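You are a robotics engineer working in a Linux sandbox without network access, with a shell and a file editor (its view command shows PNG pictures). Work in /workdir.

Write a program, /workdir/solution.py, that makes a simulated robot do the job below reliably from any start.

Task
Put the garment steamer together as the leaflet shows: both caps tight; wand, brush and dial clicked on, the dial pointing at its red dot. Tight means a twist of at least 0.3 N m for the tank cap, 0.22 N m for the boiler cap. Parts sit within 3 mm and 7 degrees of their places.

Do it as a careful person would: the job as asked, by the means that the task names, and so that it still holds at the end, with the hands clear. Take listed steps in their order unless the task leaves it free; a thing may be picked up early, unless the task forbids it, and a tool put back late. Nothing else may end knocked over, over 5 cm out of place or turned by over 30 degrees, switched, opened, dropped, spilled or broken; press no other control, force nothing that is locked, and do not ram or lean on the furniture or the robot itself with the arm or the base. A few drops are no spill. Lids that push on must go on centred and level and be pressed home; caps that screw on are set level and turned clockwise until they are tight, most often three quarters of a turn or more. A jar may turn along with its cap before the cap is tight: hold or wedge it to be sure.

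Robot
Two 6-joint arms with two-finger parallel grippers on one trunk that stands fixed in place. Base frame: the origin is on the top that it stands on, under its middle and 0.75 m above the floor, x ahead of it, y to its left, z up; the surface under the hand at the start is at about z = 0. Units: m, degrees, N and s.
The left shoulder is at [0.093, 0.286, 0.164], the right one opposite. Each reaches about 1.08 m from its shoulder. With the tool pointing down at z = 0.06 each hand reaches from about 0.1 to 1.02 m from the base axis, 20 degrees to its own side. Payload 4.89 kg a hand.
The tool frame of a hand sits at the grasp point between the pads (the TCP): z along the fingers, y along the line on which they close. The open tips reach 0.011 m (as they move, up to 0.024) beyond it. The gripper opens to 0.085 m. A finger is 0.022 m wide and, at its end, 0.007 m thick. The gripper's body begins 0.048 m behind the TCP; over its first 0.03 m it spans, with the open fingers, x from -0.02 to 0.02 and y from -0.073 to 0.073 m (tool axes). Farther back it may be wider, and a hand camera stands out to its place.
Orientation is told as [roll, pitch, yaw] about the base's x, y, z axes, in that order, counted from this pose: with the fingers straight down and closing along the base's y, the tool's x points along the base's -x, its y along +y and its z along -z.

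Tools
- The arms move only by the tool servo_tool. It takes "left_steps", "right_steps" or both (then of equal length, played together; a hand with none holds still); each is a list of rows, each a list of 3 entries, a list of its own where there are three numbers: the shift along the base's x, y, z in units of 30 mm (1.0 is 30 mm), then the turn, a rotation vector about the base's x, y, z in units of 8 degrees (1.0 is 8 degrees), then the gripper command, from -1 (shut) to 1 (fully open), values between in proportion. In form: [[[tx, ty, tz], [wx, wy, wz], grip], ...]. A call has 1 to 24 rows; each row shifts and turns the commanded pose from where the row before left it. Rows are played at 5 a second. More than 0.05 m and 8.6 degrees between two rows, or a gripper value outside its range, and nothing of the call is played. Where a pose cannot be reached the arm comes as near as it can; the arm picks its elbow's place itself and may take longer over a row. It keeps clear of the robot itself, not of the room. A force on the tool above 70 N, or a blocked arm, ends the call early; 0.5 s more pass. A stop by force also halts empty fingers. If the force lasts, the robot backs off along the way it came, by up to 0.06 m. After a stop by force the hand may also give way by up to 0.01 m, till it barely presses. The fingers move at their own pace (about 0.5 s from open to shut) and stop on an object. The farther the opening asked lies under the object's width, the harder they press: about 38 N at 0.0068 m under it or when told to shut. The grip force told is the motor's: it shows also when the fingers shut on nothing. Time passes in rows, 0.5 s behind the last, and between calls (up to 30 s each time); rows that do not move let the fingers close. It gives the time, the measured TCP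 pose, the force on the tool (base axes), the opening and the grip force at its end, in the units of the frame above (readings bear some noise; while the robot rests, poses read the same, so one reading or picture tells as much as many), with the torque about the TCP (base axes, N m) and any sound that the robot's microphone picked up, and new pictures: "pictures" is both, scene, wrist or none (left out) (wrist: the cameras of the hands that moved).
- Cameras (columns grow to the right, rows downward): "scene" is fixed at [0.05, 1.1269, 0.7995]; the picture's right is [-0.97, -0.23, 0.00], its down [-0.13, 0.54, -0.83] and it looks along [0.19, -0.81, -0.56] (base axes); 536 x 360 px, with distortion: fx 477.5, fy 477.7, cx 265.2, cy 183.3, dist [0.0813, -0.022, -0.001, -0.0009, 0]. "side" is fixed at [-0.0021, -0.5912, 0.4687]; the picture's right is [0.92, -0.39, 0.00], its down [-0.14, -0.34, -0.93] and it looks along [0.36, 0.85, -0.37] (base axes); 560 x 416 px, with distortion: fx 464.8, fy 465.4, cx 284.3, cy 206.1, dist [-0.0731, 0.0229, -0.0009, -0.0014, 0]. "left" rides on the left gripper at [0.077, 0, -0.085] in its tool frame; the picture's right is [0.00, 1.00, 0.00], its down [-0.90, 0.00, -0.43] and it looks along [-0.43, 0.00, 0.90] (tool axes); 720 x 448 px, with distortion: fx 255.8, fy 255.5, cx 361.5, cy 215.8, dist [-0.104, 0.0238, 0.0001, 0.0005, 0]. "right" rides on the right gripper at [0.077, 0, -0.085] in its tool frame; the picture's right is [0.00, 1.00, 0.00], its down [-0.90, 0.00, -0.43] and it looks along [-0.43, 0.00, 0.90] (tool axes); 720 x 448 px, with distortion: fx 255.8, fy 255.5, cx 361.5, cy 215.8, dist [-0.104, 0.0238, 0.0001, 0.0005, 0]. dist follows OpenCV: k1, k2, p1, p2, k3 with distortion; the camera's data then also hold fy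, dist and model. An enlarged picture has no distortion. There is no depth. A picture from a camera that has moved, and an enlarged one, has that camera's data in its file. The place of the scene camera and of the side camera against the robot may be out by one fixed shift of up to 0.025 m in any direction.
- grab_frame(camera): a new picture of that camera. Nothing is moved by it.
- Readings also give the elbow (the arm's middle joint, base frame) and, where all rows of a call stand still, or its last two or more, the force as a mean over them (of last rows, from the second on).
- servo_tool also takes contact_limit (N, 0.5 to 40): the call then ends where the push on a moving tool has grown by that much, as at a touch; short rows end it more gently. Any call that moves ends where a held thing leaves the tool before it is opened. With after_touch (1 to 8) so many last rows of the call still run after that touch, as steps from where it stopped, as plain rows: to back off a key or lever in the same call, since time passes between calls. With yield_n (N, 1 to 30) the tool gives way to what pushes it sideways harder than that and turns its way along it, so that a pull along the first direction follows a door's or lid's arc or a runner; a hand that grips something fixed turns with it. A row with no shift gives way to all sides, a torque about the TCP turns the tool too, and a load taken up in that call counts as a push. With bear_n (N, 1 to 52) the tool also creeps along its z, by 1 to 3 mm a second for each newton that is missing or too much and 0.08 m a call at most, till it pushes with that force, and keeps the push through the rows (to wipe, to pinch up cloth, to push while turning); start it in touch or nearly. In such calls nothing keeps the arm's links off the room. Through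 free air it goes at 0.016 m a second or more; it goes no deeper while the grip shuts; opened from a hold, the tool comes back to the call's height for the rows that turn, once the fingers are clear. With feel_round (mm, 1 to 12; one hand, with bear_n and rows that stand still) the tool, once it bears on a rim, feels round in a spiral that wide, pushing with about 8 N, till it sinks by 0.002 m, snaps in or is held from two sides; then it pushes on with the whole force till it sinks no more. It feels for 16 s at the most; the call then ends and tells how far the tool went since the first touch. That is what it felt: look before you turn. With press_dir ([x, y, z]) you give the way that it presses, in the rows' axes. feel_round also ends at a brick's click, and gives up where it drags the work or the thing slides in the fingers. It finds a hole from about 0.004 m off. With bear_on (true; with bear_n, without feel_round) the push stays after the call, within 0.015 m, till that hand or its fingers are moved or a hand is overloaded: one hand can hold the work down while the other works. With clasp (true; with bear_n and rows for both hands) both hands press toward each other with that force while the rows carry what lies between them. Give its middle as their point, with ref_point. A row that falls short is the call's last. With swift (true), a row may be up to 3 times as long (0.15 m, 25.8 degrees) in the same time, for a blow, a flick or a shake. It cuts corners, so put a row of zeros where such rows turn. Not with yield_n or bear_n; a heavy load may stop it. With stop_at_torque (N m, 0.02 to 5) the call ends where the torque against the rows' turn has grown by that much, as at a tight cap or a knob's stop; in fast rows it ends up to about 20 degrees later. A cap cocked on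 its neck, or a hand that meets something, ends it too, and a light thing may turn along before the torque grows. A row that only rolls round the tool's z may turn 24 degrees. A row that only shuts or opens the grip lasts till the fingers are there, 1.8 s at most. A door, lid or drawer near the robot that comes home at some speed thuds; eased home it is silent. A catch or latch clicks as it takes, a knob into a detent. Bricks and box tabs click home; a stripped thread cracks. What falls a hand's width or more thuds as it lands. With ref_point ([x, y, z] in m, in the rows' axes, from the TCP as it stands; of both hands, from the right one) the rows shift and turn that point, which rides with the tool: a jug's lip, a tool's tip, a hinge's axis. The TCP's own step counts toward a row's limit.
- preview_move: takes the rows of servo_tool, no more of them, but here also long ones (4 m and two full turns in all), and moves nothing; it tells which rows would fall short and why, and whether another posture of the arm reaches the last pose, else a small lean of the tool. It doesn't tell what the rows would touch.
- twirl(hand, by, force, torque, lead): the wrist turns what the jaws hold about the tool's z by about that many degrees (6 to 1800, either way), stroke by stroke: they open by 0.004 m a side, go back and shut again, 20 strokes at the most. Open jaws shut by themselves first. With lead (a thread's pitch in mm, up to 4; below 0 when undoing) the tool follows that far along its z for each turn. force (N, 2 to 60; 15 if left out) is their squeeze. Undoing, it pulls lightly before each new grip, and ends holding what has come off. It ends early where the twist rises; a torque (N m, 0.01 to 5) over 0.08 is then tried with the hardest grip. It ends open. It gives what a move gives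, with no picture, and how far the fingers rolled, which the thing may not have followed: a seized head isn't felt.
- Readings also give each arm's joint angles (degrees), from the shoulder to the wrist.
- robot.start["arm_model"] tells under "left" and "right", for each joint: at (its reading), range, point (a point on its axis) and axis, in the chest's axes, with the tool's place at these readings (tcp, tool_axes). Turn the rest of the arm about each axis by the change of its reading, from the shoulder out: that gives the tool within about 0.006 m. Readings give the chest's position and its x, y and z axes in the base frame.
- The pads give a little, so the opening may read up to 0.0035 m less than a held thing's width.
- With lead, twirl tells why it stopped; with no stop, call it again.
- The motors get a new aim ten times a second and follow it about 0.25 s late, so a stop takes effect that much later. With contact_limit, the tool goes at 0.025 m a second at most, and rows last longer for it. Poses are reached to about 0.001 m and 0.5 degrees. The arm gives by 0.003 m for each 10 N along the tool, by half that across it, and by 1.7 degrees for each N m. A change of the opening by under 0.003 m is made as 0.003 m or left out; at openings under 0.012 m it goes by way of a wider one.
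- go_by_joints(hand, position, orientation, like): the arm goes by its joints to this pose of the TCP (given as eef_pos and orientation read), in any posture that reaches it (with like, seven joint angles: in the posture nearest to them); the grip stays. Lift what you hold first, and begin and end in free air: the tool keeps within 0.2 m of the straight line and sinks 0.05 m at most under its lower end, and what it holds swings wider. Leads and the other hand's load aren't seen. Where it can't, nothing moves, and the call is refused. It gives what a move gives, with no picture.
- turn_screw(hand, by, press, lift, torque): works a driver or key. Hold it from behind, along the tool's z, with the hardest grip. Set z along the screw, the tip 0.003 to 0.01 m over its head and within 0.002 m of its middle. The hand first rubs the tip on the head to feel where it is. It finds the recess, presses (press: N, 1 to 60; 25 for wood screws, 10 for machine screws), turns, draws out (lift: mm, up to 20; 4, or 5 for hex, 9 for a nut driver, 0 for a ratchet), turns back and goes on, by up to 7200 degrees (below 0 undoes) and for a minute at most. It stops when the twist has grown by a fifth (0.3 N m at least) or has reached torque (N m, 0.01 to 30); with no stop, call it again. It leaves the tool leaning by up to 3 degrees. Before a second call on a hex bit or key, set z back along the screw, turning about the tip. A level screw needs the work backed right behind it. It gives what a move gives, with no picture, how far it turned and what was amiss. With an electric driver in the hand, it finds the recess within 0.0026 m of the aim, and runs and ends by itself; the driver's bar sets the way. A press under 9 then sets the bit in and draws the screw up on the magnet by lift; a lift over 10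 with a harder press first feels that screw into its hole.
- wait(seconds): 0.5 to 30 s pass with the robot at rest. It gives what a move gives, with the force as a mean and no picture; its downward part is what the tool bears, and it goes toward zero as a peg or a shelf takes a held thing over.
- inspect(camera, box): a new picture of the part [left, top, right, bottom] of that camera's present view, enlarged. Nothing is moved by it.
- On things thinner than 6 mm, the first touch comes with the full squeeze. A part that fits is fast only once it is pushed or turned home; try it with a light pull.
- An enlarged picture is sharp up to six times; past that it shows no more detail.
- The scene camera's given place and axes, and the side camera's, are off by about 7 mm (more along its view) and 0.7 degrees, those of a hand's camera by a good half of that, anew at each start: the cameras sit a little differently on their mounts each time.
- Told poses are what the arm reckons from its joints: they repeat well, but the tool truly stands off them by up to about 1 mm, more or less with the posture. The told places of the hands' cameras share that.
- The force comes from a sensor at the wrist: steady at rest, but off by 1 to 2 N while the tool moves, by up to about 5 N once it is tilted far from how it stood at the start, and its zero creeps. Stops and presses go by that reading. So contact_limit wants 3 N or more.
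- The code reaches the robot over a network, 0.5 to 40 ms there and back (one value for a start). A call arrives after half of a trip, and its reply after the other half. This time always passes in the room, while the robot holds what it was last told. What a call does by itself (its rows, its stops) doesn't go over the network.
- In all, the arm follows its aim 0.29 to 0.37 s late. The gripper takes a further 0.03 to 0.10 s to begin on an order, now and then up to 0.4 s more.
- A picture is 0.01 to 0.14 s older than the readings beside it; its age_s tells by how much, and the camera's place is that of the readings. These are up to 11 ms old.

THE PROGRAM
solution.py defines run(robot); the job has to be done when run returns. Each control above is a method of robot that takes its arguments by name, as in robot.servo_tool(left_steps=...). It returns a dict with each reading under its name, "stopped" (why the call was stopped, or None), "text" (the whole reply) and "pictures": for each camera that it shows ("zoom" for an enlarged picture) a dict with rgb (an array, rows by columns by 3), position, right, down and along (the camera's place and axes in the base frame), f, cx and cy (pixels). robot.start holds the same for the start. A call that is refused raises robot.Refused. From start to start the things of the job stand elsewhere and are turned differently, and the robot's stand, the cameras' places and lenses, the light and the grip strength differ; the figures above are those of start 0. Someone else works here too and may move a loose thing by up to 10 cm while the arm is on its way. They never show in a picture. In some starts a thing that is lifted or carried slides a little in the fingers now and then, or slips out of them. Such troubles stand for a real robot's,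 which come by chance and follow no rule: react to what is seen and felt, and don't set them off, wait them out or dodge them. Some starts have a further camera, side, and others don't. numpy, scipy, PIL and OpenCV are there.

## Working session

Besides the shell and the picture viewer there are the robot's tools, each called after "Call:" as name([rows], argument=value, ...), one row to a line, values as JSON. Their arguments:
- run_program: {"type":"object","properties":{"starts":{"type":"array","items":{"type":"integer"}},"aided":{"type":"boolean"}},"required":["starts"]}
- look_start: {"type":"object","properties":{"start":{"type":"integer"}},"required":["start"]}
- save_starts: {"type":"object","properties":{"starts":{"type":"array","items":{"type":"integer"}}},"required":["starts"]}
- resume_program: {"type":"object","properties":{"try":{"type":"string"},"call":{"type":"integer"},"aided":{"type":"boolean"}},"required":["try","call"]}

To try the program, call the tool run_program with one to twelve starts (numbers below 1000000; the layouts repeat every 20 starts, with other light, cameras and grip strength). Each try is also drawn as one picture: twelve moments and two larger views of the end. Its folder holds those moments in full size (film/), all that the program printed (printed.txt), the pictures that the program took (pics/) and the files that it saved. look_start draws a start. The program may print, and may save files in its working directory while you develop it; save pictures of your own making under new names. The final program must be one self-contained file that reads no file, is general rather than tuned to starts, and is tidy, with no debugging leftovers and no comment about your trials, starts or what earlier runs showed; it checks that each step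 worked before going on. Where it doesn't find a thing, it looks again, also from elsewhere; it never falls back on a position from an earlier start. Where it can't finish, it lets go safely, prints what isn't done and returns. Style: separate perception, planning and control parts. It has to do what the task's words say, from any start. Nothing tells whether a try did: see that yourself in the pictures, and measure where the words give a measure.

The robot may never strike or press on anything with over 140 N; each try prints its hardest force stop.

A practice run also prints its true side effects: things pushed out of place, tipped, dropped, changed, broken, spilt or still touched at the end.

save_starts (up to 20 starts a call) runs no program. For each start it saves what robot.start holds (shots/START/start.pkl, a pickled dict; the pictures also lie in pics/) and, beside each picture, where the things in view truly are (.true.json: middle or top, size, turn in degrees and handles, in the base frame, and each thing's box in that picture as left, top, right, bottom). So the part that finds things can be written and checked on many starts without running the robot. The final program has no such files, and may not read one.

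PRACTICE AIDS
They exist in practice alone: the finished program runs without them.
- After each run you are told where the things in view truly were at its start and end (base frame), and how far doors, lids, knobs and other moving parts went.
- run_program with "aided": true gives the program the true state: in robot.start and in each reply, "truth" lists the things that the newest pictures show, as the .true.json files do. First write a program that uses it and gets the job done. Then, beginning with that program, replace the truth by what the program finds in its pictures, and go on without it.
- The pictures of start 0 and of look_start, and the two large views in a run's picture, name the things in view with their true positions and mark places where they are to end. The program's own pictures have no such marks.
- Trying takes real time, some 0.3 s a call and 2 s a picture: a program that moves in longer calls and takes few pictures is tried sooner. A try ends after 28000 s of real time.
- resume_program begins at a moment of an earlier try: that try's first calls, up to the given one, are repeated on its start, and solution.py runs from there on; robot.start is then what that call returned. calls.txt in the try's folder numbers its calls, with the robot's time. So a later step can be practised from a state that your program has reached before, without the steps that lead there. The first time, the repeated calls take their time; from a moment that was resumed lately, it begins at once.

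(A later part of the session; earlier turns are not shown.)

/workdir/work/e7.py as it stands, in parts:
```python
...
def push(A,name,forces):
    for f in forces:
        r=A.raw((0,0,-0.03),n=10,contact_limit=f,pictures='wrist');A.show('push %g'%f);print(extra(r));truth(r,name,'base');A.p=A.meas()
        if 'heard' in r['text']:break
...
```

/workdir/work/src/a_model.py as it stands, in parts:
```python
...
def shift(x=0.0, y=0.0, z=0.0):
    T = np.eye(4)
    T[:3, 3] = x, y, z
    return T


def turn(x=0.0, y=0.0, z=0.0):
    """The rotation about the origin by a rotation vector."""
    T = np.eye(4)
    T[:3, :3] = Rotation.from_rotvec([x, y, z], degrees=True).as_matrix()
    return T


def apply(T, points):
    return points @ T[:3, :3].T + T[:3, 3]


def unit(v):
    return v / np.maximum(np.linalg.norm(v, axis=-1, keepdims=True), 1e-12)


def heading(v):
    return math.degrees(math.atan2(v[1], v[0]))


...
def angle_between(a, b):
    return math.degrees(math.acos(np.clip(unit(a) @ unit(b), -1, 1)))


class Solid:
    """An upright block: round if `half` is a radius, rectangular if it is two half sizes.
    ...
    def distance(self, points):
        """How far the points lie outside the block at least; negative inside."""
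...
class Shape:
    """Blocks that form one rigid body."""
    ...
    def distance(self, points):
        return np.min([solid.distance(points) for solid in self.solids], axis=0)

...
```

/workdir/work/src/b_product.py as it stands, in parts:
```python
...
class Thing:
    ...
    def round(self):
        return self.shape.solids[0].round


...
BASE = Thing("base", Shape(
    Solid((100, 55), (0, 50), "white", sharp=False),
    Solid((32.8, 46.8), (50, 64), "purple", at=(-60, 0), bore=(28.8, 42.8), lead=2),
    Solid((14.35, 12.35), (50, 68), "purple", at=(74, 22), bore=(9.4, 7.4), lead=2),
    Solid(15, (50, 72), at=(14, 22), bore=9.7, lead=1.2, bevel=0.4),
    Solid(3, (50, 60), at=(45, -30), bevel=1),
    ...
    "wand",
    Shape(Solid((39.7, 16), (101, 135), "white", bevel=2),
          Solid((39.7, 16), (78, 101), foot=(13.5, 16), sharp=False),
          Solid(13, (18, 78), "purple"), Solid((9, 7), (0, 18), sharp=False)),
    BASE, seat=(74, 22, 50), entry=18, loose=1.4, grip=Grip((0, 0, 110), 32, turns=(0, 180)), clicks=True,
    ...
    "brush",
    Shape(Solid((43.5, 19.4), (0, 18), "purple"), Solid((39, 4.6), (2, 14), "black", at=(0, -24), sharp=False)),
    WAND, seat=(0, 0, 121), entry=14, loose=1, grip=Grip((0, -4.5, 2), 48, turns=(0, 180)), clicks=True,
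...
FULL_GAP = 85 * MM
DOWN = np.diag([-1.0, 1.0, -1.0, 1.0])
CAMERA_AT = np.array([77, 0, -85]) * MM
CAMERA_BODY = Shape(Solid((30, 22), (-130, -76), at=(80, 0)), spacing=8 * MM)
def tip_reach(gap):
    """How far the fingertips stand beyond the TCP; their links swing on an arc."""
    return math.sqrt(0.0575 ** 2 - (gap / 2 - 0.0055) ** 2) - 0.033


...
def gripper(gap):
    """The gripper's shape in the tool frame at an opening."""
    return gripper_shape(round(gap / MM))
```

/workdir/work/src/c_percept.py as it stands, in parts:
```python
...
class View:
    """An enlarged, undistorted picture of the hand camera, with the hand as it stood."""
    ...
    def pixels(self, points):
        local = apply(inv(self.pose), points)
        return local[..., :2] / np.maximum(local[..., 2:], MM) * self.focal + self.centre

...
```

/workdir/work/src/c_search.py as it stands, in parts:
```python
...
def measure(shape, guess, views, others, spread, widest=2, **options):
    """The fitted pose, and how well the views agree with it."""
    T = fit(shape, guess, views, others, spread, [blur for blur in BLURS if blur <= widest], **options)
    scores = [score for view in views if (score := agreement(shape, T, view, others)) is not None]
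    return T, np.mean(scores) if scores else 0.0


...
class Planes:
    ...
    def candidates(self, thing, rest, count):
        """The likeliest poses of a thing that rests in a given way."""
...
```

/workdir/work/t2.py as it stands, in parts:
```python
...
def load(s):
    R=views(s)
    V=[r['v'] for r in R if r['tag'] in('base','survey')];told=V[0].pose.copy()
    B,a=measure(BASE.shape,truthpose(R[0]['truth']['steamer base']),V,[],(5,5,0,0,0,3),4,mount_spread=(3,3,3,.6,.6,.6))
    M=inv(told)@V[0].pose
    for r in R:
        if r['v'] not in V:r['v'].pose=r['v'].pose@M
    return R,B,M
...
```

```bash
cd /workdir; python3 - <<'E'
p='work/src/b_product.py';s=open(p).read()
s=s.replace('''    Shape(Solid((39.7, 16), (101, 135), "white", bevel=2),
          Solid((39.7, 16), (78, 101), foot=(13.5, 16), sharp=False),
          Solid(13, (18, 78), "purple"), Solid((9, 7), (0, 18), sharp=False)),''','''    Shape(Solid((39.8, 15.8), (100, 134), "white"),
          Solid((39.8, 15.8), (78, 100), foot=(13.5, 15.8), sharp=False),
          Solid(13.8, (20, 78), "purple"), Solid((9, 7), (0, 20), sharp=False)),''')
s=s.replace('Solid((43.5, 19.4), (0, 18), "purple")','Solid((43.4, 19.5), (0, 17.3), "purple")')
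open(p,'w').write(s)
E
cat > work/src/c_scene.py <<'E'


class Scene:
    """Where the things are believed to be, and which are already fitted."""

    def __init__(self):
        self.poses, self.holders, self.fitted = {}, {}, []

    def bodies(self, *without):
        things = [(thing.shape, T) for thing, T in self.poses.items() if thing not in without]
        return things + [(thing.holder, T) for thing, T in self.holders.items()]

    def seat(self, part):
        return self.poses[part.host] @ shift(*np.array(part.seat) * MM)

    def put(self, thing, T):
        """Notes a thing's pose; what is fitted to it moves along."""
        for part in self.fitted:
            if part.host is thing:
                self.put(part, T @ inv(self.poses[thing]) @ self.poses[part])
        self.poses[thing] = T

    def misfit(self, part, T):
        """A pose against the part's seat: mm aside, mm above, and degrees askew."""
        local = inv(self.seat(part)) @ T
        askew = angle_between(local[:3, 2], UP)
        if part.marks:
            askew = max(askew, abs(heading(local[:, 0])))
        return np.hypot(*local[:2, 3]) / MM, local[2, 3] / MM, askew

    def overlaps(self, thing, T):
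        points = apply(T, thing.shape.skin)
        others = [other for other in self.poses if other is not thing and other is not thing.host]
        others += [BASE] if thing.host is BASE and self.misfit(thing, T)[0] > 3 else []
        return any((other.shape.distance(apply(inv(self.poses[other]), points)) < -2 * MM).mean() > 0.05
                   for other in others)

    def search(self, thing, planes):
        """The pose at which the survey's views show a thing best, or None."""
        found = []
        for guess in planes.candidates(thing, shift(z=0 if thing is BASE else 3 * MM), 4):
            spread = (5, 5, 0, 0, 0, 3) if thing is BASE else (3, 3, 3, 1, 1, 3)
            T, score = measure(thing.shape, guess, planes.views, self.bodies(thing), spread, 3)
            if score > 0.42 and not self.overlaps(thing, T):
                found.append((score, T))
        return max(found, key=lambda entry: entry[0])[1] if found else None
E
cat > work/src/d_plan.py <<'E'


# ------------------------------------------------------------------------------------------------
# Planning
# ------------------------------------------------------------------------------------------------

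class Trouble(Exception):
    """A step did not go as planned."""


class Wrist:
    """Ties a pose of the tool to the angle of the arm's last joint, its roll."""

    RANGE = 168

    def __init__(self, start, side):
        model = start["arm_model"][side]
        points, along = np.array(model["point"]), np.array(model["axis"][-1])
        self.length = (model["tcp"] - points[-2]) @ along
        centre = model["tcp"] - self.length * along
        self.offset = (centre - points[0]) @ turn(z=model["at"][0])[:3, 1]
        self.column = (start["chest position"] + points[0]) * [1, 1, 0]

    def pose(self, position, along, roll):
        centre = position - self.length * along - self.column
        pan = heading(centre) - math.degrees(math.asin(np.clip(self.offset / np.hypot(*centre[:2]), -1, 1)))
        x = unit(np.cross(turn(z=pan)[:3, 1], along))
        T = shift(*position)
        T[:3, :3] = np.c_[x, np.cross(along, x), along]
        return T @ turn(z=roll)

    def roll(self, T):
        return heading((inv(self.pose(T[:3, 3], T[:3, 2], 0)) @ T)[:, 0])

    def between(self, start, goal, shares):
        """Poses on the straight way from start to goal, along which the last joint stays in range."""
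        first, last = self.roll(start), self.roll(goal)
        mixes = ((share, start + share * (goal - start)) for share in shares)
        return [self.pose(T[:3, 3], unit(T[:3, 2]), first + share * (last - first)) for share, T in mixes]

    def swung(self, pan, reach, height):
        """The pose, fingers down, with the whole arm swung round to `pan`."""
        return shift(*self.column) @ turn(z=pan) @ shift(reach, self.offset, height) @ DOWN


@dataclass
class Load:
    """The part in the hand, with its pose in the tool frame."""
    part: Thing
    pose: np.ndarray


def raised(T, height):
    return shift(z=height) @ T


class Planner:
    """Chooses grasps, viewpoints and routes that keep clear of what is known to stand about."""

    BACK = 0.555      # the boxes at the back of the bench begin here
    CLUTTER = 0.12    # to the sides of the job's things, other things may reach this high
    CEILING = 0.38

    def __init__(self, scene, wrist):
        self.scene, self.wrist = scene, wrist

    def clearance(self, tool, gap, load=None, without=()):
        """How far the hand and its load keep from the things and from the bounds of the work area."""
        points = [gripper(gap).skin, CAMERA_BODY.skin] + ([apply(load.pose, load.part.shape.skin)] if load else [])
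        points = apply(tool, np.concatenate(points))
        across = [T[1, 3] for _, T in self.scene.bodies()] or [0]
        within = np.minimum(points[:, 1] - min(across), max(across) - points[:, 1]) + 0.07
        least = min(self.BACK - points[:, 0].max(), np.maximum(within, points[:, 2] - self.CLUTTER).min())
        for shape, T in self.scene.bodies(*without):
            local = apply(inv(T), points)
            near = np.all((local > shape.low - 0.04) & (local < shape.high + 0.04), axis=1)
            if near.any():
                least = min(least, shape.distance(local[near]).min())
        return least

    def clear_above(self, tool, gap, load, margin=15 * MM):
        """The pose, raised until the hand is free there."""
        for height in np.arange(0, max(self.CEILING - tool[2, 3], MM), 0.01):
            if self.clearance(raised(tool, height), gap, load) > margin:
                return raised(tool, height)
        return None

    def route(self, start, goal, gap, load):
        """Up, across and down again, no higher than is needed."""
        length = np.linalg.norm((goal - start)[:2, 3])
        swing = abs(self.wrist.roll(goal) - self.wrist.roll(start)) + angle_between(start[:3, 2], goal[:3, 2])
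        if length < 5 * MM and swing < 3:
            return [goal]
        shares = np.linspace(0, 1, int(length / 0.012 + swing / 8) + 2)
        for level in np.arange(max(start[2, 3], goal[2, 3], 0.06), self.CEILING, 0.01):
            ends = [raised(T, level - T[2, 3]) for T in (start, goal)]
            if all(self.clearance(T, gap, load) > 12 * MM for T in self.wrist.between(*ends, shares)):
                return [T for T, end in zip(ends, (start, goal)) if level > end[2, 3] + MM or T is ends[1]] + (
                    [goal] if level > goal[2, 3] + MM else [])
        raise Trouble("there is no free way")

    def vantage(self, point, azimuth, back, height, gap, load):
        """A free pose with the camera `height` over a point and `back` from it towards `azimuth`."""
        for swerve in (0, 20, -20, 45, -45, 90, -90, 180):
            tool = shift(*point) @ turn(z=azimuth + swerve) @ shift(back, 0, height) @ turn(y=180).T @ turn(z=180)
            tool = tool @ shift(*-CAMERA_AT)
            if abs(self.wrist.roll(tool)) < Wrist.RANGE and (free := self.clear_above(tool, gap, load)) is not None:
                return free
        raise Trouble("there is no free place to look from")

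    def _merit(self, tool, gap, part, roll):
        """Rates a pose that is come to from above, by its clearance and the wrist's way from `roll`."""
        if abs(self.wrist.roll(tool)) > Wrist.RANGE:
            return -np.inf
        least = min(self.clearance(raised(tool, h), gap, without=[part]) for h in (0, 0.015, 0.035, 0.06, 0.1))
        if least < 2 * MM:
            return -np.inf
        return min(least / MM, 14) - abs(self.wrist.roll(tool) - roll) / 40

    def grasp(self, part, tool):
        """The best pose of the tool in the part's frame, for taking it and for fitting it."""
        grip, gap = part.grip, open_gap(part)
        reach = tip_reach(held_gap(part))
        grasps = [shift(*np.array(grip.tips) * MM + reach * UP) @ turn(z=angle) @ DOWN for angle in grip.turns]

        def merit(grasp):
            taking = self.scene.poses[part] @ grasp
            rating = self._merit(taking, gap, part, self.wrist.roll(tool))
            if part.marks and rating > -np.inf:
                rating += self._merit(self.scene.seat(part) @ grasp, gap, part, self.wrist.roll(taking))
            return rating

        return self._best(grasps, merit, f"the {part.name} cannot be reached")

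    def spin(self, load, tool):
        """The turn about its seat with which a part is best put on; a cap is left room to be screwed."""
        part = load.part
        roll = -Wrist.RANGE if part.twist else self.wrist.roll(tool)
        spins = [turn(z=angle) for angle in ([0] if part.marks else range(0, 360, 10))]
        return self._best(spins, lambda spin: self._merit(self.scene.seat(part) @ spin @ inv(load.pose),
                                                          open_gap(part), part, roll),
                          f"the seat of the {part.name} cannot be reached")

    @staticmethod
    def _best(options, merit, complaint):
        merits = [merit(option) for option in options]
        if max(merits) == -np.inf:
            raise Trouble(complaint)
        return options[int(np.argmax(merits))]


def open_gap(part):
    return (part.grip.width + 16) * MM


def held_gap(part):
    return (part.grip.width - part.grip.squeeze * part.grip.soft) * MM
E
cat > work/src/e_control.py <<'E'


# ------------------------------------------------------------------------------------------------
# Control
# ------------------------------------------------------------------------------------------------

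class Arm:
    """One arm. Each move is counted from the pose last measured, which takes out the joints' lag."""

    def __init__(self, robot, side):
        self.robot, self.side = robot, side
        self.wrist = Wrist(robot.start, side)
        self._read(robot.start)
        self.opening = FULL_GAP

    def _read(self, reply):
        self.pose = shift(*reply[f"{self.side}_eef_pos"])
        self.pose[:3, :3] = Rotation.from_euler("xyz", reply[f"{self.side}_orientation"], degrees=True).as_matrix()
        self.pose = self.pose @ DOWN
        self.gap = reply[f"{self.side}_finger_gap"]
        self.stopped, self.text = reply["stopped"], reply["text"]

    def _play(self, steps, **options):
        """Plays steps, each a shift and a rotation vector, until they end or a call is stopped."""
        grip = float(np.clip(2 * self.opening / FULL_GAP - 1, -1, 1))
        rows = [[(step[:3] / 0.03).tolist(), (step[3:] / 8).tolist(), grip] for step in steps]
        for first in range(0, len(rows), 24):
            self._read(self.robot.servo_tool(**{f"{self.side}_steps": rows[first:first + 24]}, **options))
            if self.stopped:
                break

    def _steps(self, goal, stride, ramp_rows):
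        """The fewest steps to the goal that are short enough, with gentle ends."""
        for count in itertools.count(1):
            sizes = np.minimum(np.minimum(np.arange(count) + 1, count - np.arange(count)), ramp_rows)
            poses = [self.pose, *self.wrist.between(self.pose, goal, np.cumsum(sizes) / sizes.sum())]
            steps = np.array([np.r_[(b - a)[:3, 3], Rotation.from_matrix((b @ inv(a))[:3, :3]).as_rotvec(degrees=True)]
                              for a, b in zip(poses, poses[1:])])
            if np.linalg.norm(steps[:, :3], axis=1).max() <= stride and np.linalg.norm(steps[:, 3:], axis=1).max() < 8.4:
                return steps

    def move(self, goal, stride=45 * MM):
        self._play(self._steps(goal, stride, 2))
        if self.stopped:
            raise Trouble(self.stopped)
        if np.linalg.norm((goal - self.pose)[:3, 3]) > 15 * MM:
            raise Trouble("the arm fell short of its aim")

    def probe(self, goal, force, stride=4 * MM):
        """Moves until the goal is reached or something pushes back; tells whether something did."""
        self._play(self._steps(goal, stride, 1), contact_limit=force)
        if self.stopped and "as much as was asked" not in self.stopped:
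            raise Trouble(self.stopped)
        return bool(self.stopped)

    def feel_in(self, force):
        self._play([np.zeros(6)] * 2, bear_n=force, feel_round=4, press_dir=[0, 0, -1])

    def set_opening(self, opening):
        if abs(opening - self.opening) > MM:
            self.opening = opening
            self._play([np.zeros(6)])

    def start_thread(self, angle):
        """Turns clockwise under a light push."""
        self._play([np.r_[0, 0, 0, 12 * self.pose[:3, 2]]] * int(angle / 12), bear_n=6, stop_at_torque=0.15)

    def tighten(self, twist, pitch):
        """Screws on, stroke by stroke; tells whether the twist was reached."""
        self._read(self.robot.twirl(hand=self.side, by=1200, force=25, torque=twist, lead=pitch))
        self.opening = self.gap
        return "rose to the torque" in self.text

    @property
    def clicked(self):
        return any(line.startswith("heard") and ("snap" in line or "click" in line) for line in self.text.split("\n"))


class Camera:
    """The hand camera, and the correction that its told place needs."""

    def __init__(self, robot, arm):
        self.robot, self.arm = robot, arm
        self.wide = View(robot.start["pictures"][arm.side], np.eye(4), None)
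        self.on_tool = inv(arm.pose) @ self.wide.pose
        self.mount = np.eye(4)

    def view(self, points=None):
        """An enlarged picture that holds the points, or else all that lies before the fingers."""
        size = np.array(self.wide.rgb.shape[1::-1])
        low, high = np.array([0.19, 0]) * size, np.array([0.81, 0.62]) * size
        if points is not None:
            self.wide.pose = self.arm.pose @ self.on_tool
            uv = np.clip(self.wide.pixels(points), 0, size)
            low, high = uv.min(0), uv.max(0)
        half = size / 2 * np.clip(((high - low) / size).max(), 1 / 6, 0.8)
        middle = np.clip((low + high) / 2, half, size - half)
        box = [int(v) for v in (*(middle - half), *(middle + half))]
        picture = self.robot.inspect(camera=self.arm.side, box=box)["pictures"]["zoom"]
        return View(picture, self.mount, (gripper(self.arm.gap), self.arm.pose))
E
python3 - <<'E'
import numpy as np
from scipy.spatial.transform import Rotation as R
print((R.from_rotvec([0,180,0],degrees=True).as_matrix().T@R.from_rotvec([0,0,180],degrees=True).as_matrix()).round(2))
E
```

```text
[[ 1.  0. -0.]
 [ 0. -1.  0.]
 [-0. -0. -1.]]
```

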